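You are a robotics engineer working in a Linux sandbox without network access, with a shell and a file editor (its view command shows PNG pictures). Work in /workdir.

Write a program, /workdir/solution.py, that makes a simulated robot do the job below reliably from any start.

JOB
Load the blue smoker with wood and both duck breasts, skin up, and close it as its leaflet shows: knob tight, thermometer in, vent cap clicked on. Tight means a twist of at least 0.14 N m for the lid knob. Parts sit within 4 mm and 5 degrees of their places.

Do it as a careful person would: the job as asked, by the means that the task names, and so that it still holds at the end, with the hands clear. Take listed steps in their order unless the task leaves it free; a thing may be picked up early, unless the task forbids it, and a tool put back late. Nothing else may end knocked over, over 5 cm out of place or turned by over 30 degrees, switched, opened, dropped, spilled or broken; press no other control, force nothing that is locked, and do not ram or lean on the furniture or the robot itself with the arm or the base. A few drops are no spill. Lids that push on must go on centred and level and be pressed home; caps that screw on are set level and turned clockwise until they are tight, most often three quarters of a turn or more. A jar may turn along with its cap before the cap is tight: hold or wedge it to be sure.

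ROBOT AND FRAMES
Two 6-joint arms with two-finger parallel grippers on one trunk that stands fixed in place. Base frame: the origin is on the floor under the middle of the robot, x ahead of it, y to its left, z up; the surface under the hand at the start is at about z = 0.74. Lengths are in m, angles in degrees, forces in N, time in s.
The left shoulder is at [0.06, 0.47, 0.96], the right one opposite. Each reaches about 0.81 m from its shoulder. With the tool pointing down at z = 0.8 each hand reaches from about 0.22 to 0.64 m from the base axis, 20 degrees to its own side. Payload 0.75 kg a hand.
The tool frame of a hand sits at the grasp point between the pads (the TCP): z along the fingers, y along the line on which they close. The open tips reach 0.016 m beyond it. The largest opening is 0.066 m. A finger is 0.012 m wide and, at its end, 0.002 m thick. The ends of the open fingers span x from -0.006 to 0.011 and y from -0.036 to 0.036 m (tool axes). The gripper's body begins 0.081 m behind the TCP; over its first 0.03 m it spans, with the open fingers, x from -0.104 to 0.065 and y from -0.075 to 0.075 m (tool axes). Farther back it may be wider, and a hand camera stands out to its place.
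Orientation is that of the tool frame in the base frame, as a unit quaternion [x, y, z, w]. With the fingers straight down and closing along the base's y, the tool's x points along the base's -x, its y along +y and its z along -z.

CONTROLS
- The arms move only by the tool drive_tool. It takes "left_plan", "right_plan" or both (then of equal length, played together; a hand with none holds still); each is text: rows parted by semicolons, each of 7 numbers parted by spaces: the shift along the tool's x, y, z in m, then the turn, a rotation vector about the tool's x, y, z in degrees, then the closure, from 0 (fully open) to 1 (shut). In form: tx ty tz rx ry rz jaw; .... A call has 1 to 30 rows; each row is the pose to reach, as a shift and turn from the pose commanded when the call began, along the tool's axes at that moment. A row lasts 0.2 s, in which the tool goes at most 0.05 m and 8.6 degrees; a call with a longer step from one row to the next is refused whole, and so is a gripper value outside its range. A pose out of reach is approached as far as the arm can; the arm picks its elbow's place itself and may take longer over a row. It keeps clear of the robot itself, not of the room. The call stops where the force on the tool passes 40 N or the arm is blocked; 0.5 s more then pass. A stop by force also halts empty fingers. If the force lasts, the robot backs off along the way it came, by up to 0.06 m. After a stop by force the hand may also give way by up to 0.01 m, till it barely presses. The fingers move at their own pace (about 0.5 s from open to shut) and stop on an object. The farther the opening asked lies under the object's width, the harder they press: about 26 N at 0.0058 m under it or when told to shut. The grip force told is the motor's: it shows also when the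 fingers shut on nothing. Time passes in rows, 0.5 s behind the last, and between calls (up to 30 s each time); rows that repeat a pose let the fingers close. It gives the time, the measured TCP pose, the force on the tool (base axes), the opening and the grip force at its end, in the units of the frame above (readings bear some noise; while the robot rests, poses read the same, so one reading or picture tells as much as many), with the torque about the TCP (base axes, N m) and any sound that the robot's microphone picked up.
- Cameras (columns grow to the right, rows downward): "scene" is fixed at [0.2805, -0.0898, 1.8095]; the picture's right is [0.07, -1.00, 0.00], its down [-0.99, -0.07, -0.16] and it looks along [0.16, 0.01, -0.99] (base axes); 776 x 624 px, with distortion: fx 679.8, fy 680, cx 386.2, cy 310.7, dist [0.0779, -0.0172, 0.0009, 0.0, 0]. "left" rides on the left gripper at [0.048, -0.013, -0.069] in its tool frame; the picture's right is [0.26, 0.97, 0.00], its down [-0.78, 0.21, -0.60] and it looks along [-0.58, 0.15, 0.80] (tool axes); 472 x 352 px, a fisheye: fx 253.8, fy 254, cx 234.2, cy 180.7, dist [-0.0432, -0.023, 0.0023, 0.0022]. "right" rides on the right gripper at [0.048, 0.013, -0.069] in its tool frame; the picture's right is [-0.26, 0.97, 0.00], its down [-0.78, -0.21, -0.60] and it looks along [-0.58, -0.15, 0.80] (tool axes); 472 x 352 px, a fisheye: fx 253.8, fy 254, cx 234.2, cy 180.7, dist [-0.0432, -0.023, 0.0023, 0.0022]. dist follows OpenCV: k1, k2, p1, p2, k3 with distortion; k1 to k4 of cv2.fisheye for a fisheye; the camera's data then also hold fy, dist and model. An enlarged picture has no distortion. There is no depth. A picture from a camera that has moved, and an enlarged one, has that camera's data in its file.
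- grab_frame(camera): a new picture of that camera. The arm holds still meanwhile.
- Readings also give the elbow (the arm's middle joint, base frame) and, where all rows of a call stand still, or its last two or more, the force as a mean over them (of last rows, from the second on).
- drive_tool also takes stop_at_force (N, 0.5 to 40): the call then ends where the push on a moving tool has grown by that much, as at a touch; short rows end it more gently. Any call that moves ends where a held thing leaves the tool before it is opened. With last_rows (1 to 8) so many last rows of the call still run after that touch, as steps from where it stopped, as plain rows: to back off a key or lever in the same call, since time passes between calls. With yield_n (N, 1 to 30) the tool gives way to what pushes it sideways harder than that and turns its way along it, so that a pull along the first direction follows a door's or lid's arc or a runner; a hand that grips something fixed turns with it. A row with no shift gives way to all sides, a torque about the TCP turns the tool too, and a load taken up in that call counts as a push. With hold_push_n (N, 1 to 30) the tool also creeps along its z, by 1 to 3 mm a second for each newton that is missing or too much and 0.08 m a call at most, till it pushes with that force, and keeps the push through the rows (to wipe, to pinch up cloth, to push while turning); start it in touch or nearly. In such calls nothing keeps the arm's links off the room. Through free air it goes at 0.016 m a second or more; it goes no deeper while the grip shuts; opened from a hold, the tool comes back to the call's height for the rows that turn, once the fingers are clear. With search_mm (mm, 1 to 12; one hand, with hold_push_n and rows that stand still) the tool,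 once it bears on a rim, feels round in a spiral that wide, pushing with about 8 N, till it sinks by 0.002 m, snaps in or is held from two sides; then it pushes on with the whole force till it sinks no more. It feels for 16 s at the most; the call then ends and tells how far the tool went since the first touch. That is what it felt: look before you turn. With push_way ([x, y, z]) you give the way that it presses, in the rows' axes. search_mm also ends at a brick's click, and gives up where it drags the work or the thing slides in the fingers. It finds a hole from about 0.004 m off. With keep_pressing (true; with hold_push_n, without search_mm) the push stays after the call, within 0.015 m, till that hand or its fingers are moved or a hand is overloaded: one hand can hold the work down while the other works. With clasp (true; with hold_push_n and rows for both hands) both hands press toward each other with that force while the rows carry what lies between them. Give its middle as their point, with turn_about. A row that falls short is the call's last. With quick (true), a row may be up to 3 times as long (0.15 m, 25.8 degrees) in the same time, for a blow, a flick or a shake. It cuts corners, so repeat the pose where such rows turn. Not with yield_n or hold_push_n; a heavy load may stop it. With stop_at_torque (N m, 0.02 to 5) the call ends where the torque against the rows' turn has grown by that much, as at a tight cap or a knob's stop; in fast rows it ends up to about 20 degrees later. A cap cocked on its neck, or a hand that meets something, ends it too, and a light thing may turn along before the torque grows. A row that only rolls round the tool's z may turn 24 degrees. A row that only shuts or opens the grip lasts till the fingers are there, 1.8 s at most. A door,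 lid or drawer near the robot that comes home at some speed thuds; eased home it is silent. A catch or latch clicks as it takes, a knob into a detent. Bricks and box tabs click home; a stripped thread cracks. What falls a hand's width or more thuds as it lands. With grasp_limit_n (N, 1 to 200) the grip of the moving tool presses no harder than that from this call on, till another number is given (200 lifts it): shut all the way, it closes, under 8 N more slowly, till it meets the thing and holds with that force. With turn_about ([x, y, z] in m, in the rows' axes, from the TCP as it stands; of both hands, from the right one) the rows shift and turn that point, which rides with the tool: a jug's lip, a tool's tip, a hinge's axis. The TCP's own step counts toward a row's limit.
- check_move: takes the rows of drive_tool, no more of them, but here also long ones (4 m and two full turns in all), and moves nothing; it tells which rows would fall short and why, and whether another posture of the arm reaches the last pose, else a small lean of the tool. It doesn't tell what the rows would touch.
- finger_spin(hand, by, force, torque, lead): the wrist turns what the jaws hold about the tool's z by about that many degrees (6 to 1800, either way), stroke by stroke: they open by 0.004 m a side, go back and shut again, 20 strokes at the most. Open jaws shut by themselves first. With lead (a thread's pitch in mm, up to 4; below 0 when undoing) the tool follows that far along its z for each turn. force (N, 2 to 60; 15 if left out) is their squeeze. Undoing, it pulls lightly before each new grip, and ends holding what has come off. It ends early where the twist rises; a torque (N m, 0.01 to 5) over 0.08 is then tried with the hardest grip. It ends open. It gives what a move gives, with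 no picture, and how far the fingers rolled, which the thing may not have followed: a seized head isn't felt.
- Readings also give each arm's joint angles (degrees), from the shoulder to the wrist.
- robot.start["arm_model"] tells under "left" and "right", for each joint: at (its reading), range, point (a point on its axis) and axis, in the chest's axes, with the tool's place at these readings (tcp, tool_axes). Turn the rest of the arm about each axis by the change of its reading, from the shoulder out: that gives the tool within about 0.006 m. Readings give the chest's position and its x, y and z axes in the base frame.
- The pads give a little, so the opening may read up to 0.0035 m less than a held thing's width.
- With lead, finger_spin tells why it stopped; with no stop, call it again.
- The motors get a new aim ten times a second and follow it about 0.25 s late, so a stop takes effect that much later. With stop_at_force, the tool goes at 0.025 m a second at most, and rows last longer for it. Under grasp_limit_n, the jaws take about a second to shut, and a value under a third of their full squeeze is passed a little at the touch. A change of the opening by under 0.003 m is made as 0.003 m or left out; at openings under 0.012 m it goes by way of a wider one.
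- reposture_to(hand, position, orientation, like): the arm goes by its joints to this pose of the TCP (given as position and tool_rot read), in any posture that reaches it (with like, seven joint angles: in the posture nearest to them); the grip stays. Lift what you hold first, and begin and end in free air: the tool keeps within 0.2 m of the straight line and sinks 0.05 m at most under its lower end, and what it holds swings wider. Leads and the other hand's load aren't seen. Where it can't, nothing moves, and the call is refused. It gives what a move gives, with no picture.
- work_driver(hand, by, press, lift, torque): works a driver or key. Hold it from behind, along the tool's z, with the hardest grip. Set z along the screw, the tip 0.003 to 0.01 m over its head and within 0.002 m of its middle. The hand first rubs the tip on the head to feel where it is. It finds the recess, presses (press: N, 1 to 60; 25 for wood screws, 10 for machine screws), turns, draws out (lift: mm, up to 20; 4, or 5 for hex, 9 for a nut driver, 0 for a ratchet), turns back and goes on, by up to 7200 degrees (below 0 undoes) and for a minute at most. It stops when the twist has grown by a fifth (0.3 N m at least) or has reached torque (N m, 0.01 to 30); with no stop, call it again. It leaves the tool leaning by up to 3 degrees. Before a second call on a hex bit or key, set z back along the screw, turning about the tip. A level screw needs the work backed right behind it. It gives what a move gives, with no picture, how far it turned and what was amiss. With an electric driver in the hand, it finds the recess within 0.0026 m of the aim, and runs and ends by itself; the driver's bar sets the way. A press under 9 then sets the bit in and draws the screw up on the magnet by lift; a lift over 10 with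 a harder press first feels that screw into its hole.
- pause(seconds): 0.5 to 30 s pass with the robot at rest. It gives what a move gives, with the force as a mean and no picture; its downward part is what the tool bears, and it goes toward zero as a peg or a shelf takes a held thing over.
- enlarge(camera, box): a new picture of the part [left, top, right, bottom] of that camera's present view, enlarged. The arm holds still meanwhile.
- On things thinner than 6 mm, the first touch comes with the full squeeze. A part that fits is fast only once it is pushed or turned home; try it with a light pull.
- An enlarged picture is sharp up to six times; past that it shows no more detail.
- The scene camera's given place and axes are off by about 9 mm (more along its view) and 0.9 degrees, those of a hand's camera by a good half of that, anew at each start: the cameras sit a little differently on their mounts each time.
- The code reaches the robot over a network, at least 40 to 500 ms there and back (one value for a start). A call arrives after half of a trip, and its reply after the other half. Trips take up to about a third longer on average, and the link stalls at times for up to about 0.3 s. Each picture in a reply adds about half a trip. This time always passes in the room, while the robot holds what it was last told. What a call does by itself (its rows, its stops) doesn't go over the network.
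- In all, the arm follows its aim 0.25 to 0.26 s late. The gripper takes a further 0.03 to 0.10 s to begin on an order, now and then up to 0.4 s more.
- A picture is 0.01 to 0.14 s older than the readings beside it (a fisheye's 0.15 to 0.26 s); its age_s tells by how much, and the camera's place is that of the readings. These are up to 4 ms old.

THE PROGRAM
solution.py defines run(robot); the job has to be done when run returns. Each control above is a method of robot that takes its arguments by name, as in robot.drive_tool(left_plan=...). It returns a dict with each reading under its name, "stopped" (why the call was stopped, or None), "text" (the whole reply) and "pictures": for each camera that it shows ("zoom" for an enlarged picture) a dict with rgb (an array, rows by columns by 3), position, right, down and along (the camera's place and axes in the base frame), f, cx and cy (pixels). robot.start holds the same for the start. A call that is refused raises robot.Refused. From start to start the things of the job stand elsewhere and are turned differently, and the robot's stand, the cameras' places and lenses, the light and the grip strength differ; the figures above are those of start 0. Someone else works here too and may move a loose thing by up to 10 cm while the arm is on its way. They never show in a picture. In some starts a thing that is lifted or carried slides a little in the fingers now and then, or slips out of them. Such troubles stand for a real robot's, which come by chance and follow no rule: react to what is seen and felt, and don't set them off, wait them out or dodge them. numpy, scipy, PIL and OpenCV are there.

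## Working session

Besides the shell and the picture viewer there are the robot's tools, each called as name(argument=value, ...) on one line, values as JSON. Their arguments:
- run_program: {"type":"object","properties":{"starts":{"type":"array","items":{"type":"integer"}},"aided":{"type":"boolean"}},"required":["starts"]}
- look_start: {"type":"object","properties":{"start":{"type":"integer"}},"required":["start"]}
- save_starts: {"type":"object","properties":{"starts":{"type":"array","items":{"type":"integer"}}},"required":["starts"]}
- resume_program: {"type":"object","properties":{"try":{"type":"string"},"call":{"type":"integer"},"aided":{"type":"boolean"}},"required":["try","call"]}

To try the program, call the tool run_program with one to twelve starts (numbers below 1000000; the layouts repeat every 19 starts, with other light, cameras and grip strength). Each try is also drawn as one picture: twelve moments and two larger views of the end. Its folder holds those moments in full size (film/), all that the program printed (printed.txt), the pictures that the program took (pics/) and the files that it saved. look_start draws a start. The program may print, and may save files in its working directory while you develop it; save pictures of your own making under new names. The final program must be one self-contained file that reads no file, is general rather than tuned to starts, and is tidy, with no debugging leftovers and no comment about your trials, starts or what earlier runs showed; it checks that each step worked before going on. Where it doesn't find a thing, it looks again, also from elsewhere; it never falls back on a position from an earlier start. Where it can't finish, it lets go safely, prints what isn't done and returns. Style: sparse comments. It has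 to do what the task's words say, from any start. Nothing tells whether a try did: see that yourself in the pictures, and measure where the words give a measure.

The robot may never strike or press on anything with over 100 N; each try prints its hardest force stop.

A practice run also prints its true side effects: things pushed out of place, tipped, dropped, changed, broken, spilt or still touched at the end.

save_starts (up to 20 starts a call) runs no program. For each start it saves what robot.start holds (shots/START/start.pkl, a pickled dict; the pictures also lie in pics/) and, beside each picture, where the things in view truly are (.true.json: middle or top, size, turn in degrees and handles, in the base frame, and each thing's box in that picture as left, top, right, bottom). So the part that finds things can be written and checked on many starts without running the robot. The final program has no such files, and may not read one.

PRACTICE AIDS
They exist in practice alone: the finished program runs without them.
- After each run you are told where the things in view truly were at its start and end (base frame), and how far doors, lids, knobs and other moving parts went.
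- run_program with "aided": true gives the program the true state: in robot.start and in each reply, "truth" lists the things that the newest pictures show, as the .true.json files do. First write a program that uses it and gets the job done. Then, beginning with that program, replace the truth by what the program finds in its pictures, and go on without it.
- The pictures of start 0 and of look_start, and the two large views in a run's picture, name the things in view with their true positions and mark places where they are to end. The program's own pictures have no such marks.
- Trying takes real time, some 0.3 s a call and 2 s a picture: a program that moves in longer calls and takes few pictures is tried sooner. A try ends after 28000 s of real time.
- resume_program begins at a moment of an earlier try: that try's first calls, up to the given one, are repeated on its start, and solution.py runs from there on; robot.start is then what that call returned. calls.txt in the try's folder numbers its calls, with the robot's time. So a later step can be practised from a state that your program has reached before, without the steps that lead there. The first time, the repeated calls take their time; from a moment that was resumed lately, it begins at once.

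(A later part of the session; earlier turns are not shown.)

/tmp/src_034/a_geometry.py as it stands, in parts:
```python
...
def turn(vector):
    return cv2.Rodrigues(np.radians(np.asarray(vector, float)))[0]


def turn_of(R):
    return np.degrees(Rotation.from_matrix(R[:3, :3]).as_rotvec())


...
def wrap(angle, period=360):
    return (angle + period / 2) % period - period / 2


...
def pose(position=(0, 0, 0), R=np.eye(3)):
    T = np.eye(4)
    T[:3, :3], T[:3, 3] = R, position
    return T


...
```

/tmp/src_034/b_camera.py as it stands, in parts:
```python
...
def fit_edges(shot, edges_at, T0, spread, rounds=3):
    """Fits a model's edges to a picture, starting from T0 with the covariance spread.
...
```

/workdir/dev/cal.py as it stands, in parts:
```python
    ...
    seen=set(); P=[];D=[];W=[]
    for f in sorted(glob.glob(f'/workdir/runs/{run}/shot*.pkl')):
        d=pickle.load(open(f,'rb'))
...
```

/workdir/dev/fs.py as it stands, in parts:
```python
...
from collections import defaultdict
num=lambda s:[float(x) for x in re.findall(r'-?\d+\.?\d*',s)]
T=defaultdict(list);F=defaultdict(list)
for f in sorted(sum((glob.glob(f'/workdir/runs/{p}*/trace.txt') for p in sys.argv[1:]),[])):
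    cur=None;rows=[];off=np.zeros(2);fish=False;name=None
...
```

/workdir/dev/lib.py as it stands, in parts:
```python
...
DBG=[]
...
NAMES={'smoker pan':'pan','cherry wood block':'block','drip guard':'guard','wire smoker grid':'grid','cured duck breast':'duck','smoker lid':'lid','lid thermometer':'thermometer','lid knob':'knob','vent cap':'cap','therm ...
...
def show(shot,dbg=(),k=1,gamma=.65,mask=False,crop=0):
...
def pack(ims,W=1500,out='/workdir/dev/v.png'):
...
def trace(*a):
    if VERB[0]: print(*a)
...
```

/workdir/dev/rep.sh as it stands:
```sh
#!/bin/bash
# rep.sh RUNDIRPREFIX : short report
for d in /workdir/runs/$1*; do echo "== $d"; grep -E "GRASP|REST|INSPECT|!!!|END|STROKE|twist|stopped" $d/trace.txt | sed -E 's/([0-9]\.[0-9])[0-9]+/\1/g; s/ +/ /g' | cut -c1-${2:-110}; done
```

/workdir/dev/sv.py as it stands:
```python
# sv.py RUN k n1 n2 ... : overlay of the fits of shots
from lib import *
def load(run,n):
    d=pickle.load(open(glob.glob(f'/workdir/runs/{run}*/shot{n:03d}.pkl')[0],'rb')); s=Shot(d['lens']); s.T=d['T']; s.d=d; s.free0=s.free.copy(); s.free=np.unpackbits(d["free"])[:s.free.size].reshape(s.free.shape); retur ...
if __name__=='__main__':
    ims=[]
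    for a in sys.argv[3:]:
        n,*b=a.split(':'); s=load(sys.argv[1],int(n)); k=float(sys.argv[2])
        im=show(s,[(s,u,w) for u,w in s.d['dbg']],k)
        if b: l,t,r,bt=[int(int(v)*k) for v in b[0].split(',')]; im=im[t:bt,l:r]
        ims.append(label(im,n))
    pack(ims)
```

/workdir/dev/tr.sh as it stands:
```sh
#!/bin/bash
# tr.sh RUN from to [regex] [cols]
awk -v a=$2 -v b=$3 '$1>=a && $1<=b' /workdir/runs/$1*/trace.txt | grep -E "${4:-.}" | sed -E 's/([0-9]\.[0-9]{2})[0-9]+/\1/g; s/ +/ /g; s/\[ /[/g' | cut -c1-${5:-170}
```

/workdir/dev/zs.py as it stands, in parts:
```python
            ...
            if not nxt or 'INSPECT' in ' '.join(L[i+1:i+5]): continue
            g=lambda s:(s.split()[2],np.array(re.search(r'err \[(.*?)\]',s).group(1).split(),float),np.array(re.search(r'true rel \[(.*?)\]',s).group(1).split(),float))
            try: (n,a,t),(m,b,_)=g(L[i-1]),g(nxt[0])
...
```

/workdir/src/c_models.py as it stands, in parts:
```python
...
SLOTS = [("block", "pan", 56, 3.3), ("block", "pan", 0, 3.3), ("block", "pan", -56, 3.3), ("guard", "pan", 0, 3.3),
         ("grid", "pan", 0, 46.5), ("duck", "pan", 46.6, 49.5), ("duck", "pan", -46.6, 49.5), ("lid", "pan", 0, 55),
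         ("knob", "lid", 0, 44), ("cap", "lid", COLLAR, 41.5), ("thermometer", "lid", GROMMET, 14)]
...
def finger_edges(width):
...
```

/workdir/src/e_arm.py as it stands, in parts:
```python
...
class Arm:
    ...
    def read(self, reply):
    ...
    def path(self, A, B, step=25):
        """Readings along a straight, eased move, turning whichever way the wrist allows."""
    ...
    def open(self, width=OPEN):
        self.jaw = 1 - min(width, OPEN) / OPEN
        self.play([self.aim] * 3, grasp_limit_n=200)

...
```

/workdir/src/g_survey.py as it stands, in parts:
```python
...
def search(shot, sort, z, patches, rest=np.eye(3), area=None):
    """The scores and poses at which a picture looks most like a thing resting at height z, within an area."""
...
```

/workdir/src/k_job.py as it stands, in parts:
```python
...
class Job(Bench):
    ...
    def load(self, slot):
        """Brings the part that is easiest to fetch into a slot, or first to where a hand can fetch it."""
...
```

run_program(starts=[32,35,100,101,102,103,104,105], aided=true)

```text
start 32: the program ran to its end; ended at 1269 s after 872 calls; force stops 1, the hardest at 40 N; side effects: none; picture: runs/036_start32/film.png
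truly, at the start (base frame, m): smoker pan middle [0.604, 0.157, 0.771], turned -88.0 degrees; cherry wood block middle [0.426, -0.151, 0.748], turned 155.0 degrees; cherry wood block middle [0.356, -0.145, 0.748], turned -119.0 degrees; cherry wood block middle [0.29, -0.219, 0.748], turned 53.0 degrees; drip guard middle [0.589, 0.012, 0.758], turned -91.0 degrees; wire smoker grid middle [0.618, -0.152, 0.755], turned -90.0 degrees; cured duck breast middle [0.383, 0.341, 0.761], turned -92.0 degrees; cured duck breast middle [0.382, 0.197, 0.761], turned -88.0 degrees; smoker lid middle [0.594, 0.328, 0.766], turned -98.0 degrees; lid thermometer middle [0.406, 0.074, 0.772], turned -60.0 degrees; lid knob middle [0.352, -0.046, 0.754], turned -124.0 degrees; vent cap middle [0.426, 0.039, 0.788], turned 120.0 degrees; smoked duck chunk middle [0.449, -0.274, 0.762], turned 99.0 degrees; thermometer stand middle [0.415, 0.058, 0.76], turned -60.0 degrees; smoked duck chunk middle [0.523, -0.274, 0.762], turned 90.0 degrees; smoked duck chunk middle [0.486, -0.326, 0.762], turned -81.0 degrees
truly, at the end (base frame, m): smoker pan middle [0.302, 0.001, 0.771], turned -90.0 degrees; smoker lid middle [0.303, 0.0, 0.821], turned -90.0 degrees; lid thermometer middle [0.386, 0.0, 0.835], turned -92.0 degrees; lid knob middle [0.303, 0.0, 0.849], turned -162.0 degrees; vent cap middle [0.233, 0.0, 0.844], turned 90.0 degrees
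Setback: the block is not where it was.
Setback: the left arm stopped: stopped in row 7 (left hand): the held thing left the tool; the commanded pose is now the measured one.
The smoker is loaded and closed.

start 35: the program ran to its end; ended at 1446 s after 941 calls; force stops 0; side effects: none; picture: runs/036_start35/film.png
truly, at the start (base frame, m): smoker pan middle [0.606, 0.178, 0.771], turned -85.0 degrees; cherry wood block middle [0.413, -0.064, 0.748], turned 129.0 degrees; cherry wood block middle [0.328, -0.035, 0.748], turned 4.0 degrees; cherry wood block middle [0.327, -0.093, 0.748], turned 99.0 degrees; drip guard middle [0.6, 0.013, 0.758], turned -90.0 degrees; wire smoker grid middle [0.57, -0.133, 0.755], turned -92.0 degrees; cured duck breast middle [0.369, 0.344, 0.761], turned -85.0 degrees; cured duck breast middle [0.387, 0.201, 0.761], turned -81.0 degrees; smoker lid middle [0.597, 0.347, 0.766], turned -92.0 degrees; lid thermometer middle [0.418, 0.04, 0.772], turned -98.0 degrees; lid knob middle [0.289, 0.028, 0.754], turned 68.0 degrees; vent cap middle [0.413, 0.0, 0.788], turned 82.0 degrees; thermometer stand middle [0.416, 0.022, 0.76], turned -98.0 degrees; smoked duck chunk middle [0.449, -0.274, 0.762], turned 99.0 degrees; smoked duck chunk middle [0.523, -0.274, 0.762], turned 90.0 degrees; narrow meat board middle [0.378, 0.273, 0.744], turned -83.0 degrees
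truly, at the end (base frame, m): smoker pan middle [0.307, 0.02, 0.771], turned -91.0 degrees; smoker lid middle [0.307, 0.02, 0.821], turned -91.0 degrees; lid thermometer middle [0.39, 0.018, 0.835], turned -91.0 degrees; lid knob middle [0.307, 0.02, 0.849], turned -33.0 degrees; vent cap middle [0.237, 0.02, 0.844], turned 83.0 degrees
Setback: the right arm stopped: stopped in row 8 (right hand): the held thing left the tool; the commanded pose is now the measured one.
Setback: the fingers closed to 0 mm on the guard.
The smoker is loaded and closed.

start 100: the program ran to its end; ended at 1375 s after 925 calls; force stops 0; side effects: none; picture: runs/036_start100/film.png
truly, at the start (base frame, m): smoker pan middle [0.599, 0.115, 0.771], turned -82.0 degrees; cherry wood block middle [0.339, 0.116, 0.748], turned 110.0 degrees; cherry wood block middle [0.426, -0.236, 0.748], turned 125.0 degrees; cherry wood block middle [0.318, 0.031, 0.748], turned -24.0 degrees; drip guard middle [0.612, -0.048, 0.758], turned -90.0 degrees; wire smoker grid middle [0.592, -0.2, 0.755], turned -91.0 degrees; cured duck breast middle [0.431, 0.302, 0.761], turned -92.0 degrees; cured duck breast middle [0.431, 0.158, 0.761], turned -88.0 degrees; smoker lid middle [0.587, 0.299, 0.766], turned -87.0 degrees; lid thermometer middle [0.421, 0.024, 0.772], turned -77.0 degrees; lid knob middle [0.325, -0.191, 0.754], turned 115.0 degrees; vent cap middle [0.43, -0.014, 0.788], turned 103.0 degrees; thermometer stand middle [0.425, 0.007, 0.76], turned -77.0 degrees; narrow meat board middle [0.431, 0.23, 0.744], turned -90.0 degrees; smoked duck chunk middle [0.449, -0.324, 0.762], turned 99.0 degrees; smoked duck chunk middle [0.523, -0.324, 0.762],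 turned 90.0 degrees
truly, at the end (base frame, m): smoker pan middle [0.305, -0.007, 0.771], turned -90.0 degrees; smoker lid middle [0.305, -0.008, 0.821], turned -90.0 degrees; lid thermometer middle [0.388, -0.008, 0.835], turned -91.0 degrees; lid knob middle [0.305, -0.008, 0.849], turned 52.0 degrees; vent cap middle [0.235, -0.008, 0.844], turned 136.0 degrees
Setback: the guard is not where it was.
Setback: the grid does not go into its seat.
Setback: the fingers closed to 0 mm on the knob.
The smoker is loaded and closed.

start 101: the program ran to its end; ended at 1377 s after 909 calls; force stops 0; side effects: none; picture: runs/036_start101/film.png
truly, at the start (base frame, m): smoker pan middle [0.589, 0.183, 0.771], turned -97.0 degrees; cherry wood block middle [0.375, -0.054, 0.748], turned 80.0 degrees; cherry wood block middle [0.431, 0.106, 0.748], turned 125.0 degrees; cherry wood block middle [0.367, -0.139, 0.748], turned -65.0 degrees; drip guard middle [0.608, 0.016, 0.758], turned -98.0 degrees; wire smoker grid middle [0.606, -0.142, 0.755], turned -87.0 degrees; cured duck breast middle [0.416, 0.374, 0.761], turned -93.0 degrees; cured duck breast middle [0.414, 0.23, 0.761], turned -89.0 degrees; smoker lid middle [0.592, 0.356, 0.766], turned -87.0 degrees; lid thermometer middle [0.426, 0.038, 0.772], turned -129.0 degrees; lid knob middle [0.344, -0.227, 0.754], turned -109.0 degrees; vent cap middle [0.4, 0.007, 0.788], turned 51.0 degrees; thermometer stand middle [0.414, 0.024, 0.76], turned -129.0 degrees; narrow meat board middle [0.415, 0.302, 0.744], turned -91.0 degrees; smoked duck chunk middle [0.449, -0.274, 0.762], turned 99.0 degrees; smoked duck chunk middle [0.523, -0.274, 0.762], turned 90.0 degrees
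truly, at the end (base frame, m): smoker pan middle [0.303, 0.012, 0.771], turned -90.0 degrees; smoker lid middle [0.304, 0.011, 0.821], turned -90.0 degrees; lid thermometer middle [0.387, 0.011, 0.835], turned -90.0 degrees; lid knob middle [0.304, 0.011, 0.849], turned -149.0 degrees; vent cap middle [0.234, 0.012, 0.844], turned 76.0 degrees
Setback: the block is not where it was.
Setback: the right arm cannot reach [ 603. -147.  775.].
The smoker is loaded and closed.

start 102: the program ran to its end; ended at 1429 s after 834 calls; force stops 0; side effects: none; picture: runs/036_start102/film.png
truly, at the start (base frame, m): smoker pan middle [0.596, 0.068, 0.771], turned -81.0 degrees; cherry wood block middle [0.358, -0.097, 0.748], turned 112.0 degrees; cherry wood block middle [0.451, -0.285, 0.748], turned -169.0 degrees; cherry wood block middle [0.365, -0.152, 0.748], turned 63.0 degrees; drip guard middle [0.604, -0.093, 0.758], turned -94.0 degrees; wire smoker grid middle [0.599, -0.249, 0.755], turned -85.0 degrees; cured duck breast middle [0.41, 0.262, 0.761], turned -94.0 degrees; cured duck breast middle [0.406, 0.118, 0.761], turned -90.0 degrees; smoker lid middle [0.597, 0.245, 0.766], turned -90.0 degrees; lid thermometer middle [0.426, -0.021, 0.772], turned -90.0 degrees; lid knob middle [0.298, -0.074, 0.754], turned -139.0 degrees; vent cap middle [0.425, -0.061, 0.788], turned 90.0 degrees; thermometer stand middle [0.426, -0.039, 0.76], turned -90.0 degrees; smoked duck chunk middle [0.449, -0.374, 0.762], turned 99.0 degrees; smoked duck chunk middle [0.523, -0.374, 0.762], turned 90.0 degrees; narrow meat board middle [0.408, 0.19, 0.744], turned -92.0 degrees
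truly, at the end (base frame, m): smoker pan middle [0.291, -0.035, 0.771], turned -89.0 degrees; smoker lid middle [0.292, -0.035, 0.821], turned -89.0 degrees; lid thermometer middle [0.375, -0.032, 0.835], turned -89.0 degrees; lid knob middle [0.292, -0.035, 0.849], turned 117.0 degrees; vent cap middle [0.222, -0.036, 0.844], turned 136.0 degrees
Setback: the block is not where it was.
The smoker is loaded and closed.

start 103: the program ran to its end; ended at 1237 s after 830 calls; force stops 0; side effects: none; picture: runs/036_start103/film.png
truly, at the start (base frame, m): smoker pan middle [0.586, -0.045, 0.771], turned -91.0 degrees; cherry wood block middle [0.399, -0.071, 0.748], turned 2.0 degrees; cherry wood block middle [0.344, -0.223, 0.748], turned 157.0 degrees; cherry wood block middle [0.325, -0.124, 0.748], turned 43.0 degrees; drip guard middle [0.593, -0.188, 0.758], turned -90.0 degrees; wire smoker grid middle [0.592, -0.342, 0.755], turned -84.0 degrees; cured duck breast middle [0.416, 0.175, 0.761], turned -93.0 degrees; cured duck breast middle [0.414, 0.031, 0.761], turned -89.0 degrees; smoker lid middle [0.596, 0.12, 0.766], turned -89.0 degrees; lid thermometer middle [0.449, -0.158, 0.772], turned -97.0 degrees; lid knob middle [0.337, -0.286, 0.754], turned -13.0 degrees; vent cap middle [0.444, -0.198, 0.788], turned 83.0 degrees; narrow meat board middle [0.415, 0.103, 0.744], turned -91.0 degrees; thermometer stand middle [0.447, -0.176, 0.76], turned -97.0 degrees
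truly, at the end (base frame, m): smoker pan middle [0.298, -0.128, 0.771], turned -89.0 degrees; smoker lid middle [0.299, -0.128, 0.821], turned -89.0 degrees; lid thermometer middle [0.382, -0.127, 0.835], turned -90.0 degrees; lid knob middle [0.299, -0.128, 0.849], turned -108.0 degrees; vent cap middle [0.229, -0.128, 0.844], turned 136.0 degrees
The smoker is loaded and closed.

start 104: the program ran to its end; ended at 1522 s after 1082 calls; force stops 4, the hardest at 40 N; side effects: none; picture: runs/036_start104/film.png
truly, at the start (base frame, m): smoker pan middle [0.587, 0.174, 0.771], turned -94.0 degrees; cherry wood block middle [0.433, -0.103, 0.748], turned 140.0 degrees; cherry wood block middle [0.326, 0.056, 0.748], turned 137.0 degrees; cherry wood block middle [0.339, -0.156, 0.748], turned -48.0 degrees; drip guard middle [0.582, -0.001, 0.758], turned -90.0 degrees; wire smoker grid middle [0.589, -0.149, 0.755], turned -91.0 degrees; cured duck breast middle [0.401, 0.362, 0.761], turned -106.0 degrees; cured duck breast middle [0.367, 0.222, 0.761], turned -102.0 degrees; smoker lid middle [0.605, 0.365, 0.766], turned -92.0 degrees; lid thermometer middle [0.431, 0.083, 0.772], turned -86.0 degrees; lid knob middle [0.287, -0.075, 0.754], turned -60.0 degrees; vent cap middle [0.434, 0.043, 0.788], turned 94.0 degrees; narrow meat board middle [0.384, 0.292, 0.744], turned -104.0 degrees; thermometer stand middle [0.432, 0.065, 0.76], turned -86.0 degrees; smoked duck chunk middle [0.449, -0.274, 0.762], turned 99.0 degrees; smoked duck chunk middle [0.523, -0.274, 0.762], turned 90.0 degrees
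truly, at the end (base frame, m): smoker pan middle [0.302, 0.003, 0.771], turned -90.0 degrees; smoker lid middle [0.303, 0.002, 0.821], turned -90.0 degrees; lid thermometer middle [0.386, 0.002, 0.835], turned -90.0 degrees; lid knob middle [0.303, 0.002, 0.849], turned 163.0 degrees; vent cap middle [0.233, 0.002, 0.844], turned 91.0 degrees
Setback: the right hand bears on something.
Setback: the right hand bears on something.
Setback: the right hand bears on something.
Setback: the fingers meet something beside the block.
Setback: the right hand bears on something.
Setback: the right hand bears on something.
Setback: the right arm stopped: stopped in row 3 (right hand): the force on the tool passed its limit at 40 N (the readings are from after the stop); the commanded pose is now the measured one.
Setback: the right arm stopped: stopped in row 1 (right hand): the force on the tool passed its limit at 40 N (the readings are from after the stop); the commanded pose is now the measured one.
Setback: the right arm stopped: stopped in row 1 (right hand): the force on the tool passed its limit at 40 N (the readings are from after the stop); the commanded pose is now the measured one.
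Setback: the right arm stopped: stopped in row 1 (right hand): the force on the tool passed its limit at 40 N (the readings are from after the stop); the commanded pose is now the measured one.
Setback: the right arm stopped: stopped in row 4 (right hand): the held thing left the tool; the commanded pose is now the measured one.
The smoker is loaded and closed.

start 105: the program ran to its end; ended at 1418 s after 885 calls; force stops 0; side effects: none; picture: runs/036_start105/film.png
truly, at the start (base frame, m): smoker pan middle [0.593, 0.182, 0.771], turned -91.0 degrees; cherry wood block middle [0.465, -0.001, 0.748], turned 74.0 degrees; cherry wood block middle [0.325, 0.206, 0.748], turned -179.0 degrees; cherry wood block middle [0.452, -0.198, 0.748], turned -40.0 degrees; drip guard middle [0.599, 0.024, 0.758], turned -93.0 degrees; wire smoker grid middle [0.62, -0.139, 0.755], turned -95.0 degrees; cured duck breast middle [0.438, 0.34, 0.761], turned -93.0 degrees; cured duck breast middle [0.435, 0.196, 0.761], turned -89.0 degrees; smoker lid middle [0.603, 0.366, 0.766], turned -92.0 degrees; lid thermometer middle [0.389, 0.066, 0.772], turned -104.0 degrees; lid knob middle [0.373, -0.228, 0.754], turned -172.0 degrees; vent cap middle [0.379, 0.027, 0.788], turned 76.0 degrees; thermometer stand middle [0.384, 0.048, 0.76], turned -104.0 degrees; smoked duck chunk middle [0.449, -0.274, 0.762], turned 99.0 degrees; narrow meat board middle [0.436, 0.268, 0.744], turned -91.0 degrees; smoked duck chunk middle [0.523, -0.274, 0.762], turned 90.0 degrees
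truly, at the end (base frame, m): smoker pan middle [0.302, 0.017, 0.771], turned -91.0 degrees; smoker lid middle [0.301, 0.016, 0.821], turned -91.0 degrees; lid thermometer middle [0.384, 0.014, 0.835], turned -98.0 degrees; lid knob middle [0.301, 0.016, 0.849], turned 91.0 degrees; vent cap middle [0.231, 0.017, 0.844], turned 90.0 degrees
Setback: the pan is not where it was.
The smoker is loaded and closed.
```

```bash
cd /workdir/dev; cat > fin.py <<'EOF'
# fin.py RUNPREFIX.. : true final places of the parts in aided runs
import re,glob,sys,pickle,numpy as np
from lib import NAMES,wrap,SLOTS
num=lambda s:[float(x) for x in re.findall(r'-?\d+\.?\d*',s)]
for d in sorted(sum((glob.glob(f'/workdir/runs/{p}*') for p in sys.argv[1:]),[])):
    last={};L=open(d+'/trace.txt').read().split('\n')
    for a,b in zip(L,L[1:]):
        if 'INSPECT' in a and 'true rel' in b:
            n=re.match(r'\d+ INSPECT ([a-z]+( \d\b(?!\.))?)',a).group(1); v=num(b.split('true rel')[1]); last[n]=v+[num(b.split(' true ')[1])[0]]
    o=[]
    for n,v in last.items():
        s=n.split()[0]; sl=min([k for k in SLOTS if k[0]==s],key=lambda k:abs(k[2]-v[1]))
        o.append('%s %.1f/%d%s'%(s[:2],np.linalg.norm([v[0],v[1]-sl[2],v[2]-sl[3]+(4 if s=='knob' else 1.5*(s=='cap'))]),0 if s in('knob','cap') else abs(wrap(v[3],180)),'/t%d'%v[4] if v[4] else ''))
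    st=[]
    for f in sorted(glob.glob(d+'/shot*.pkl')):
        if len(st)>0 and f<sorted(glob.glob(d+'/shot*.pkl'))[-25]: continue
        t=[t for t in pickle.load(open(f,'rb'))['truth'] if t['name']=='thermometer stand']
        if t: st.append(t[0])
    s='stand %.0f/%.0f'%(1000*np.linalg.norm(np.subtract(st[0]['centre'],st[-1]['centre'])),wrap(st[0]['yaw']-st[-1]['yaw'])) if len(st)>1 else ''
    print(d.split('/')[-1],' '.join(o),s,'tw',[num(l)[-1] for l in L if ' twist ' in l][-1:])
EOF
python3 fin.py 035 036; grep -E "AUDIT thermometer" ../runs/036_start105/trace.txt | sed -E 's/ +/ /g' | cut -c1-130 | tail -12
```

```text
035_start30 bl 1.4/0 bl 0.2/1 bl 1.4/0 gu 1.0/0 gr 1.1/0 du 2.1/1 du 1.7/0 kn 0.0/0 ca 0.5/0 th 0.7/0 stand 31/2 tw [0.31]
035_start32  stand 179/30 tw []
035_start34 bl 2.0/0 bl 1.4/1 bl 1.4/1 gu 1.4/0 gr 0.5/0 du 0.6/0 du 1.2/0 kn 0.0/0 ca 1.1/0 th 0.6/1 stand 13/-17 tw [0.32]
035_start35   tw []
035_start38 bl 1.4/1 bl 1.0/1 bl 0.2/1 gu 1.0/0 gr 1.5/0 du 0.6/1 du 2.1/0 kn 0.0/0 ca 0.5/0 th 0.6/0 stand 41/22 tw [0.34]
036_start100 bl 1.0/1 bl 0.2/0 bl 1.0/0 gu 1.0/0 gr 1.1/1 du 1.7/1 du 1.5/1 kn 0.0/0 ca 0.5/0 th 0.6/1 stand 37/9 tw [0.3]
036_start101 bl 0.2/1 bl 0.2/1 bl 1.4/1 gu 2.8/0 gr 1.1/1 du 0.6/0 du 1.2/1 kn 0.0/0 ca 0.5/0 th 0.6/0 stand 37/-26 tw [0.32]
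036_start102 bl 1.4/1 bl 1.0/1 bl 1.0/1 gu 0.2/0 gr 1.5/0 du 1.9/1 du 1.4/0 kn 0.0/0 ca 0.5/0 th 1.7/0 stand 43/-1 tw [0.31]
036_start103 bl 2.0/1 bl 0.2/0 bl 2.2/1 gu 3.1/1 gr 0.5/0 du 1.1/0 du 1.0/1 kn 0.0/0 ca 0.5/0 th 0.7/1 stand 28/-7 tw [0.31]
036_start104 bl 1.0/1 bl 1.0/1 bl 2.2/1 gu 1.0/1 gr 1.1/0 du 0.8/0 du 1.5/0 kn 0.0/0 ca 0.5/0 th 0.6/0 stand 9/-3 tw [0.3]
036_start105 bl 1.0/1 bl 1.0/1 bl 0.2/1 gu 1.0/0 gr 2.3/0 du 1.4/1 du 1.7/0 kn 0.0/0 ca 0.5/0 th 0.8/7 stand 55/-18 tw [0.32]
036_start32 bl 2.2/1 bl 1.4/1 bl 1.4/1 gu 1.4/0 gr 1.1/1 du 2.5/0 du 1.5/1 kn 0.0/0 ca 1.1/0 th 0.6/2 stand 28/15 tw [0.31]
036_start35 bl 0.2/1 bl 1.4/0 bl 1.0/1 gu 0.2/0 gr 1.1/0 du 1.3/0 du 2.5/0 kn 0.0/0 ca 0.5/0 th 0.8/0 stand 33/-15 tw [0.32]
794 AUDIT thermometer vs world err [-9.1 0.7 0.3] yaw 0.1 tilt est 0.1 true 0 
800 AUDIT thermometer vs lid err [-1.4 -0.3 -0.9] yaw 4.0 tilt est 0.7 true 0 true rel [-1.5 87. 65.5] yaw -3.0
802 AUDIT thermometer vs lid err [-0.9 0.3 -1.1] yaw 3.7 tilt est 0.2 true 1 true rel [-0.5 85. 69.5] yaw -4.0
807 AUDIT thermometer vs lid err [-1.2 0.4 -1.8] yaw 3.9 tilt est 0.6 true 1 true rel [ 0.5 84. 53.5] yaw -4.0
815 AUDIT thermometer vs lid err [1.7 0.6 0.5] yaw 7.2 tilt est 0.2 true 0 true rel [ 0.6 83. 13.5] yaw -7.0
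818 AUDIT thermometer vs lid err [0. 1. 0.5] yaw 7.3 tilt est 0.3 true 0 true rel [ 0.6 83. 13.5] yaw -7.0
855 AUDIT thermometer vs lid err [-0.1 1. 0.5] yaw 7.3 tilt est 0.3 true 0 true rel [ 0.6 83. 13.5] yaw -7.0
870 AUDIT thermometer vs lid err [-0.1 1.1 0.5] yaw 7.5 tilt est 0.3 true 0 true rel [ 0.6 83. 13.5] yaw -7.0
885 AUDIT thermometer vs lid err [-0.1 1. 0.3] yaw 7.6 tilt est 0.3 true 0 true rel [ 0.6 83. 13.5] yaw -7.0
```

```bash
cd /workdir/dev; ./rep.sh 036_start104 110 | grep -vE "twist|STROKE" | head -70
```

```text
== /workdir/runs/036_start104
18 GRASP stand left (180, 0, 8) [429.2 67.9 740. ]
51 GRASP knob right (135, 0, 8) [276.6 -82.3 740. ]
85 GRASP block 1 left (-93, 0, 8) [319.9 49.7 739.9]
114 GRASP block 3 right (-3, 0, 8) [ 426.4 -109.4 739.9]
145 GRASP guard right (89, 45, 10) [576.1 -5.2 739.7]
168 GRASP guard right (-90, 20, 10) [442.1 -5.1 739.8]
202 GRASP pan left (91, 30, 8) [581.6 172.3 740. ]
225 GRASP pan left (0, 25, 7) [558.6 -2.7 740. ]
248 GRASP pan left (0, 20, 7) [342.4 1.6 739.9]
271 GRASP block 2 right (87, 5, 8) [ 335.1 -160. 740. ]
283 !!! the right hand bears on something
286 GRASP block 1 left (-93, 5, 8) [247.4 147.1 740. ]
309 REST block 0.7
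321 INSPECT block 1 0.9 [ 1.2 55.4 3.3] 1.3 0.2
321 GRASP block 2 right (-3, 0, 8) [ 335.9 -160. 740.1]
333 !!! the right hand bears on something
337 INSPECT block 1 0.9 [ 1.3 55.5 3.3] 1.4 0.3
337 GRASP block 2 right (87, 0, 8) [ 335.9 -160. 740.1]
351 !!! the right hand bears on something
355 INSPECT block 1 0.9 [ 1.3 55.5 3.3] 1.4 0.2
355 GRASP block 2 right (177, 0, 8) [ 336. -159.6 740.1]
364 !!! the fingers meet something beside the block
368 INSPECT block 1 0.9 [ 1.2 55.5 3.3] 1.4 0.2
368 GRASP block 2 right (87, 5, 8) [ 335.9 -159.4 740.1]
382 !!! the right hand bears on something
386 INSPECT block 1 0.9 [ 1.3 55.5 3.3] 1.4 0.2
386 GRASP block 3 right (87, 10, 8) [ 429.3 -140.7 740. ]
414 REST block 2.1
425 INSPECT block 1 0.9 [ 1.2 55.6 3.3] 1.3 0.2
425 INSPECT block 3 0.9 [0.3 0.2 3.4] 0.3 0.0
425 GRASP block 2 right (87, 10, 8) [ 336. -159. 740.1]
437 !!! the right hand bears on something
441 INSPECT block 1 0.9 [ 1.2 55.5 3.3] 1.3 0.1
441 INSPECT block 3 0.9 [0.3 0.2 3.4] 0.4 0.2
441 GRASP block 2 right (87, 10, 8) [ 336.2 -158.9 740.1]
479 REST block 1.0
491 INSPECT block 1 0.9 [ 1.2 55.6 3.3] 1.2 0.2
491 INSPECT block 2 0.9 [ -0.6 -56.2 3.3] 0.6 1.1
491 INSPECT block 3 0.9 [0.2 0.3 3.6] 0.3 0.0
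491 GRASP guard right (90, 0, 10) [ 304.9 -319.8 739.9]
504 play right 3 dev [-0.2 -2.2 0. 0.4 1. -1.3] F [3.5 3.5 2.5] w 32.2 {} stopped in row 3 (right hand): the f
504 !!! the right arm stopped: stopped in row 3 (right hand): the force on the tool passed its limit at 40 N (
509 INSPECT block 1 0.9 [ 1.2 55.6 3.3] 1.3 0.1
509 INSPECT block 2 0.9 [ -0.6 -56.2 3.3] 0.6 1.4
509 INSPECT block 3 0.9 [0.2 0.3 3.6] 0.3 0.3
509 GRASP guard right (-90, 0, 10) [ 304.3 -319.6 739.9]
524 play right 5 dev [-0.2 -1.9 0.1 0.2 0.3 -0.2] F [3.6 3.1 4.7] w 11.5 {'grasp_limit_n': 200} stopped in row
524 !!! the right arm stopped: stopped in row 1 (right hand): the force on the tool passed its limit at 40 N (
530 INSPECT block 1 0.9 [ 1.3 55.6 3.3] 1.3 0.1
530 INSPECT block 2 0.9 [ -0.6 -56.2 3.3] 0.6 1.5
530 INSPECT block 3 0.9 [0.2 0.3 3.6] 0.4 0.3
530 GRASP guard right (90, 5, 10) [ 306.3 -318.2 739.9]
545 play right 5 dev [-0.3 -1.6 -0.1 0.3 0.6 -0.2] F [4. 3. 1.9] w 11.3 {'grasp_limit_n': 200} stopped in row 
545 !!! the right arm stopped: stopped in row 1 (right hand): the force on the tool passed its limit at 40 N (
550 INSPECT block 1 0.9 [ 1.2 55.6 3.3] 1.3 0.1
550 INSPECT block 2 0.9 [ -0.6 -56.2 3.3] 0.6 1.5
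550 INSPECT block 3 0.9 [0.2 0.3 3.6] 0.3 0.5
550 GRASP guard right (-90, 5, 10) [ 306.4 -318.2 739.9]
564 play right 5 dev [ 0.2 -2.1 -0.1 0.2 1. -0.7] F [0.6 1.1 1.6] w 42.0 {'grasp_limit_n': 200} stopped in row
564 !!! the right arm stopped: stopped in row 1 (right hand): the force on the tool passed its limit at 40 N (
571 INSPECT block 1 0.9 [ 1.2 55.6 3.3] 1.3 0.1
571 INSPECT block 2 0.9 [ -0.6 -56.2 3.3] 0.6 1.6
571 INSPECT block 3 0.9 [0.2 0.3 3.6] 0.4 0.4
571 GRASP guard right (-90, 5, 10) [ 304. -318.3 739.8]
616 play right 6 dev [ 0.4 -1.2 -0.4 0.3 -1. 0.2] F [3.1 6.6 4.5] w 0.0 {} stopped in row 4 (right hand): the 
616 !!! the right arm stopped: stopped in row 4 (right hand): the held thing left the tool; the commanded pose
624 GRASP guard left (90, 5, 10) [296.2 -8.4 766.2]
663 REST guard 0.8
674 INSPECT guard 0.8 [0.6 0.2 3.4] 0.6 0.7
```

```bash
cd /workdir/dev; ./tr.sh 036_start104 272 284 "play|miss|fit block|AUDIT|jump" 150 | sed -E 's/ sd \[.*//; s/\{.*//' ; echo; ./tr.sh 036_start104 492 505 "play|miss|fit guard|AUDIT|jump" 150 | sed -E 's/ sd \[.*//; s/\{.*//'
```

```text
272 jump right [338.2 -157.4 915. ] q [47.2 21. 90.6 1.1 73.8 4.4] miss [-0. -0.2 0.2 0.2 0. 0.2] 
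273 play right 3 dev [0.1 0.2 0.7 -0.1 0. -0.1] F [-10.5 -11.5 -1.3] w 65.8 
275 play right 10 dev [-0.1 0.3 0. -0. 0.1 0.1] F [-0.7 -1.5 3.8] w 46.8 
275 miss [0.3 -0. -0.3 0. -0.2 0.3] q [0. -0. 0.1 -0.2 -0.2 -0.2] way [0 0 0 1 1 1]
276 fit block 3 ok 0.85 63 [0.1 -0.4 -0.3 0.2 -0.1 -0.1]
276 fit block 2 ok 0.92 69 [0.4 -0. 0.1 -0. 0.2 0.1]
276 fit block 2 BAD 0.21 16 [-0.3 -0. 0. -0. -0.1 0.1]
277 play right 5 dev [0.1 0.3 -0.2 -0.2 0.4 -0.1] F [-0.1 1.1 3.8] w 46.8 
277 miss [0.9 0.2 0.4 -0. -0. 0.2] q [-0. 0. -0.2 -0.1 0.2 -0.2] way [1 0 0 0 1 1]
278 fit block 3 ok 0.81 51 [0.5 0.1 -0. 0.1 -0. -0.1]
278 fit block 2 ok 0.91 69 [0.4 0.2 0.2 -0.1 0.1 0.3]
278 fit block 2 BAD 0.37 27 [-0.4 -0.5 -0.6 0.1 -0.1 0.2]
279 play right 5 dev [0.1 0.4 -0.2 -0.2 0.4 -0.1] F [-0.4 -0.1 4.6] w 46.8 
279 miss [0.2 -0.2 -0. -0.1 0. 0. ] q [-0. 0. -0.1 -0.1 0.1 -0. ] way [1 0 0 0 1 1]
280 play right 4 dev [0.1 -0.3 -0.1 -0.3 0.6 0.3] F [1.6 2.7 12.5] w 46.6 
280 miss [0.6 0.3 4.2 0.2 -0.2 0. ] q [-0. -0.6 0.1 -0.1 0.2 0. ] way [1 0 0 0 1 1]
281 play right 3 dev [0.1 -0.6 -0.1 -0.3 0.8 0.1] F [-0.1 -1.1 17.4] w 46.6 
281 miss [0.7 0.4 4.2 0.1 -0.2 0.2] q [-0. -0.6 0. -0.1 0.3 -0.1] way [1 0 0 0 1 1]
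282 play right 4 dev [0.1 -1. -0.1 -0.3 0.9 -0.5] F [0.3 -1.3 22.6] w 46.3 
282 miss [0.7 0.5 4.2 0.1 -0.2 0.3] q [0. -0.6 0. -0.1 0.3 -0.2] way [1 0 0 0 1 0]
283 play right 3 dev [-0. -1.4 -0.1 -0.1 0.9 -0.8] F [-0.9 -1.6 25.8] w 46.3 
283 miss [0.8 0.3 4.1 0.3 -0.1 0.2] q [-0.1 -0.6 0. 0.1 0.3 -0.4] way [1 0 0 0 1 0]
284 play right 14 dev [-0.1 2.5 0.7 0.1 -0.1 0.1] F [-0.2 -1.7 -9.3] w 46.8 
284 miss [0.2 -0.7 -1.5 -0.3 0.2 -0.7] q [-0.1 0.2 -0. 0. 0.1 0.6] way [1 1 1 1 0 0]

492 jump right [305. -322.3 915. ] q [30.2 -5.4 126.4 0.7 59.7 116.5] miss [0. -0.3 -0.1 0.2 -0.1 -0.2] 
493 play right 3 dev [0.1 -0.2 -0. 0.1 0.3 -0.3] F [-0.1 1. 6. ] w 65.5 
494 fit guard ok 0.88 122 [-2.1 0.2 0.4 0. 0.1 -0. ]
495 play right 8 dev [-0.2 -0.1 -0.1 0.3 0.4 -0.1] F [1.8 -1.2 6.5] w 31.7 
495 miss [0.5 0.5 1.4 0.2 -0.1 0.3] q [-0. -0.2 -0.1 0.2 0.1 -0.4] way [0 0 0 0 1 1]
496 fit guard ok 0.88 88 [-1.5 -0.1 -0.3 0. 0.1 0.1]
497 play right 6 dev [-0.2 0. -0.2 0.2 0.2 -0.6] F [2.7 0.9 6.7] w 31.7 
497 miss [1. 0.6 0.1 0.2 -0.2 0.2] q [-0. 0. -0.1 0.1 -0.2 -0.3] way [0 0 0 1 1 0]
498 fit guard ok 0.9 81 [-0.7 -0.2 -0.4 -0. 0.1 0.1]
499 play right 5 dev [-0.2 -0.2 -0.2 0.3 0.2 -0.6] F [3. 3.1 6.6] w 31.7 
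499 miss [1.1 0.7 1.1 0.2 -0.3 0.2] q [-0. -0.2 -0. 0. -0.1 -0.2] way [0 0 0 1 1 0]
500 play right 3 dev [-0.2 -0.1 -0.1 0.2 -0.4 -0.4] F [2.2 1.5 4.3] w 31.7 
500 miss [0.2 0.4 -0.1 0.1 -0.1 -0.1] q [0. -0. 0.1 0.1 -0.2 0.1] way [0 0 0 1 0 0]
501 play right 5 dev [-0.2 -0.8 -0. 0.3 0.6 -0.5] F [1.1 -0.7 23.5] w 32.2 
501 miss [0.3 0.3 3. 0.2 -0.2 0.5] q [-0. -0.6 0.1 0.1 0.3 -0.6] way [0 0 0 1 1 1]
502 play right 4 dev [-0.2 -1.2 -0. 0.3 0.8 -0.9] F [-6.8 -4.8 27.2] w 32.2 
502 miss [0.3 0.3 3.2 0.1 -0.2 0.4] q [0. -0.7 0. 0. 0.5 -0.5] way [0 0 0 1 1 0]
503 play right 3 dev [-0.2 -1.7 -0. 0.2 0.9 -1.1] F [-5. -4.3 34.7] w 32.4 
503 miss [0.5 0.3 3.2 0.1 -0.2 0.4] q [-0. -0.6 0. 0. 0.4 -0.5] way [0 0 0 1 1 0]
504 play right 3 dev [-0.2 -2.2 0. 0.4 1. -1.3] F [3.5 3.5 2.5] w 32.2 
505 play right 12 dev [0.1 3. 0.9 -0.1 -0.2 0.1] F [1.2 -0.2 -11.7] w 31.7 
505 miss [-2.2 -2.3 -8.9 -1.2 1.4 -0.5] q [0.1 1.6 0.2 -0.4 0.1 0.8] way [0 1 1 1 0 0]
```

```bash
cd /workdir/dev; grep -E "fit right" ../runs/036_start104/trace.txt | sed -E 's/ +/ /g' | cut -c1-130 | head -8;  grep -E "fit left" ../runs/036_start104/trace.txt | sed -E 's/ +/ /g' | cut -c1-130 | head -3; cat > fing.py <<'EOF'
import re,glob,sys,numpy as np,pickle
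from lib import *
for d in sorted(sum((glob.glob(f'/workdir/runs/{p}*') for p in sys.argv[1:]),[])):
    L=open(d+'/trace.txt').read(); o=''
    st=pickle.load(open(sorted(glob.glob(d+'/state*.pkl'))[-1],'rb'))['belief']['value']
    for h in('left','right'):
        s=[float(x) for x in re.findall(r'fit %s \w+ (\S+)'%h,L)]
        if s: o+=' | %s n%d first %.2f med %.2f mount %s tool %s'%(h[0],len(s),s[0],np.median(s),st[h,'mount'][:3,3].round(1),st[h,'tool'][:3,3].round(1))
    print(d.split('/')[-1][:3]+d.split('start')[-1].rjust(4),o)
EOF
python3 fing.py 033 034 035 036
```

```text
54 fit right ok 0.72 74 [-0.3 -6.5 14.7 0.1 -0. 0.2] sd [4. 4. 4. 0.4 0.4 0.4]
117 fit right ok 0.65 68 [ 0.1 -0. -0.1 0. 0.1 -0. ] sd [0.3 0.2 0.5 0.3 0.3 0.3]
148 fit right ok 0.72 75 [-0.1 0. 0. 0. -0. 0. ] sd [0.3 0.2 0.3 0.2 0.2 0.3]
171 fit right ok 0.68 73 [-0. 0. 0. -0. -0. -0.] sd [0.2 0.2 0.3 0.2 0.2 0.2]
274 fit right ok 0.72 75 [ 0. 0.1 -0. -0. 0. 0. ] sd [0.2 0.2 0.3 0.2 0.2 0.3]
324 fit right ok 0.69 71 [ 0. -0. 0. 0. 0. -0.] sd [0.2 0.2 0.3 0.2 0.2 0.2]
340 fit right ok 0.69 73 [-0. 0. -0. 0. -0. -0.] sd [0.2 0.2 0.3 0.2 0.2 0.2]
358 fit right ok 0.7 73 [-0. -0. 0. -0. 0. 0.] sd [0.2 0.2 0.3 0.2 0.2 0.2]
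21 fit left ok 0.88 95 [-2.3 -3.3 -8.7 -0.1 -0.1 -0.1] sd [4. 4. 4. 0.4 0.4 0.4]
88 fit left ok 0.88 92 [-0. -0. -0.1 0.1 0.1 -0. ] sd [0.2 0.2 0.4 0.3 0.3 0.2]
205 fit left ok 0.98 104 [ 0.1 -0. -0.1 -0.1 0. -0. ] sd [0.3 0.2 0.2 0.1 0.2 0.2]
033  20  | l n16 first 0.98 med 0.82 mount [ 50.8 -18.3 -72.2] tool [ 0.4  0.6 -0.2] | r n22 first 0.97 med 0.97 mount [ 46.3  11.4 -64.3] tool [ 0.5  0.4 -0.9]
033  25  | l n33 first 0.94 med 0.94 mount [ 50.3  -3.2 -64.3] tool [ 0.6  0.4 -0.6] | r n12 first 0.97 med 0.98 mount [ 44.2   9.2 -70. ] tool [ 0.7 -0.1 -1.3]
033  29  | l n30 first 0.98 med 0.95 mount [ 49.5 -15.2 -72.5] tool [ 0.8  0.  -1. ] | r n11 first 0.98 med 0.98 mount [ 48.6  12.7 -66. ] tool [ 0.9 -0.5 -0.7]
033  37  | l n5 first 0.88 med 0.98 mount [ 48.9  -9.6 -70.4] tool [-0.2  1.6  1.6] | r n26 first 0.96 med 0.95 mount [ 54.6  17.5 -73.6] tool [ 0.6 -0.1  0.2]
034  27  | l n5 first 0.99 med 0.97 mount [ 45.6 -17.4 -61.6] tool [ 1.6  1.4 -0.7] | r n24 first 0.97 med 0.97 mount [ 47.   12.4 -68.5] tool [ 0.5  0.5 -0. ]
034  30  | l n2 first 0.99 med 0.85 mount [ 45.7 -13.7 -67.2] tool [ 0.7  0.3 -2.8] | r n13 first 0.98 med 0.95 mount [ 39.4   8.8 -67.6] tool [ 0.9  0.3 -0.1]
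034  32  | l n11 first 0.99 med 0.99 mount [ 49.  -11.7 -71.3] tool [ 0.1  0.1 -1.8] | r n14 first 0.96 med 0.99 mount [ 45.1  10.4 -64. ] tool [ 0.5 -0.2 -1.2]
034  38  | l n1 first 0.98 med 0.98 mount [ 44.7 -15.6 -74. ] tool [-0.2 -0.2 -0.3] | r n15 first 0.99 med 0.97 mount [ 45.2   7.7 -74.3] tool [ 1.1  0.3 -0.6]
035  30  | l n11 first 0.99 med 0.95 mount [ 45.6 -14.2 -67.3] tool [ 0.9 -0.1 -1.1] | r n17 first 0.98 med 0.96 mount [ 39.5   8.8 -67.6] tool [ 1.   0.1 -0.5]
035  32  | l n6 first 0.98 med 0.99 mount [ 48.9 -11.8 -71.2] tool [ 0.  -0.9 -1.4] | r n3 first 0.95 med 0.99 mount [ 45.   10.1 -64.1] tool [ 0.5  0.2 -2.2]
035  34  | l n11 first 0.95 med 0.95 mount [ 47.7  -7.7 -69.4] tool [-0.2  0.5 -0.1] | r n21 first 0.92 med 0.82 mount [ 50.5  11.  -72.3] tool [ 0.4 -0.   0.3]
035  35  | l n4 first 0.99 med 0.96 mount [ 45.5 -15.7 -64.3] tool [ 0.4 -0.7  0.8] | r n10 first 0.97 med 0.97 mount [ 48.   14.4 -65.3] tool [ 1.2  0.6 -0.9]
035  38  | l n6 first 0.98 med 0.96 mount [ 44.8 -16.1 -73.8] tool [-0.2  0.3  1.9] | r n25 first 0.98 med 0.96 mount [ 45.2   7.6 -74.4] tool [ 1.1  0.4 -0.6]
036 100  | l n16 first 0.94 med 0.96 mount [ 49.5 -10.  -72.3] tool [0.4 0.2 1. ] | r n14 first 0.99 med 0.97 mount [ 56.9  15.1 -75.1] tool [ 0.2  0.3 -0.5]
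036 101  | l n24 first 0.92 med 0.95 mount [ 49.6 -17.4 -71.6] tool [0.7 0.2 0.6] | r n8 first 0.95 med 0.97 mount [ 42.2   8.3 -65.4] tool [ 0.8 -0.2 -1.9]
036 102  | l n12 first 0.99 med 0.98 mount [ 47.9  -9.2 -73.4] tool [ 0.8  0.1 -1.1] | r n16 first 0.95 med 0.95 mount [ 48.   12.1 -69.7] tool [ 0.7  0.3 -0.7]
036 103  | l n5 first 0.96 med 0.96 mount [ 43.8  -9.7 -68.8] tool [ 1.2  0.5 -1.3] | r n23 first 0.80 med 0.80 mount [ 44.9  15.  -63.9] tool [0.5 0.2 0.5]
036 104  | l n22 first 0.88 med 0.91 mount [ 45.1 -15.8 -78.6] tool [0.7 0.4 1.1] | r n19 first 0.72 med 0.69 mount [ 43.5   8.3 -55.5] tool [ 3.2  2.2 -6.4]
036 105  | l n24 first 0.95 med 0.96 mount [ 55.  -12.  -68.9] tool [ 0.4 -0.1 -1.1] | r n7 first 0.96 med 0.97 mount [ 44.7   7.6 -63.3] tool [ 0.5  0.2 -0.8]
036  32  | l n24 first 0.98 med 0.97 mount [ 48.9 -12.  -71.4] tool [ 0.8 -0.1 -0.9] | r n9 first 0.97 med 0.98 mount [ 45.   10.3 -64. ] tool [ 0.6  0.1 -2.5]
036  35  | l n23 first 0.92 med 0.95 mount [ 45.3 -16.3 -64.1] tool [ 0.5 -0.1 -0.2] | r n13 first 0.96 med 0.97 mount [ 48.2  14.1 -65.2] tool [ 0.7  0.3 -1.8]
```

```bash
cd /workdir/dev; ./tr.sh 036_start104 54 54 "look" 100; cat > /tmp/t.py <<'EOF'
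import sys; sys.path.insert(0,'/workdir/dev')
from lib import *
from sv import load
n=int(re.search(r'^54 look right #(\d+)',open('/workdir/runs/036_start104/trace.txt').read(),re.M).group(1))
s=load('036_start104',n); s.free=s.free0; w=s.d['arms'][1][1]; side=-1
axes = np.c_[[0.256 * side, 0.9667, 0], [-0.7756, 0.2054 * side, -0.5969], [-0.577, 0.1528 * side, 0.8023]]
s.T=pose([47.8, -12.6 * side, -70], turn(turn_of(axes))); ims=[]
for dz in(0,-4,-8,4):
    step,_,share,count=fit_edges(s,lambda T:finger_edges(w),pose([0,0,dz]),np.diag([4,4,4,.4,.4,.4])**2,4)
    print(dz,round(share,2),count,step+[0,0,dz,0,0,0]); 
    if dz in(0,-8): ims.append(show(s,DBG,1.55))
    DBG.clear()
pack(ims)
EOF
python3 /tmp/t.py
```

```text
54 look right #25 at [276.9 -81.1 916.1] q [60.8 20.8 89.3 0. 69.5 -74.9]
0 0.72 74 [  4.29   4.78 -14.73   0.14  -0.06  -0.16]
-4 0.72 74 [  4.29   4.81 -14.82   0.11  -0.04  -0.13]
-8 0.72 75 [  4.3    4.82 -14.92   0.1   -0.03  -0.1 ]
4 0.47 49 [-2.51 -2.21 -0.87  0.11  0.06  0.  ]
```

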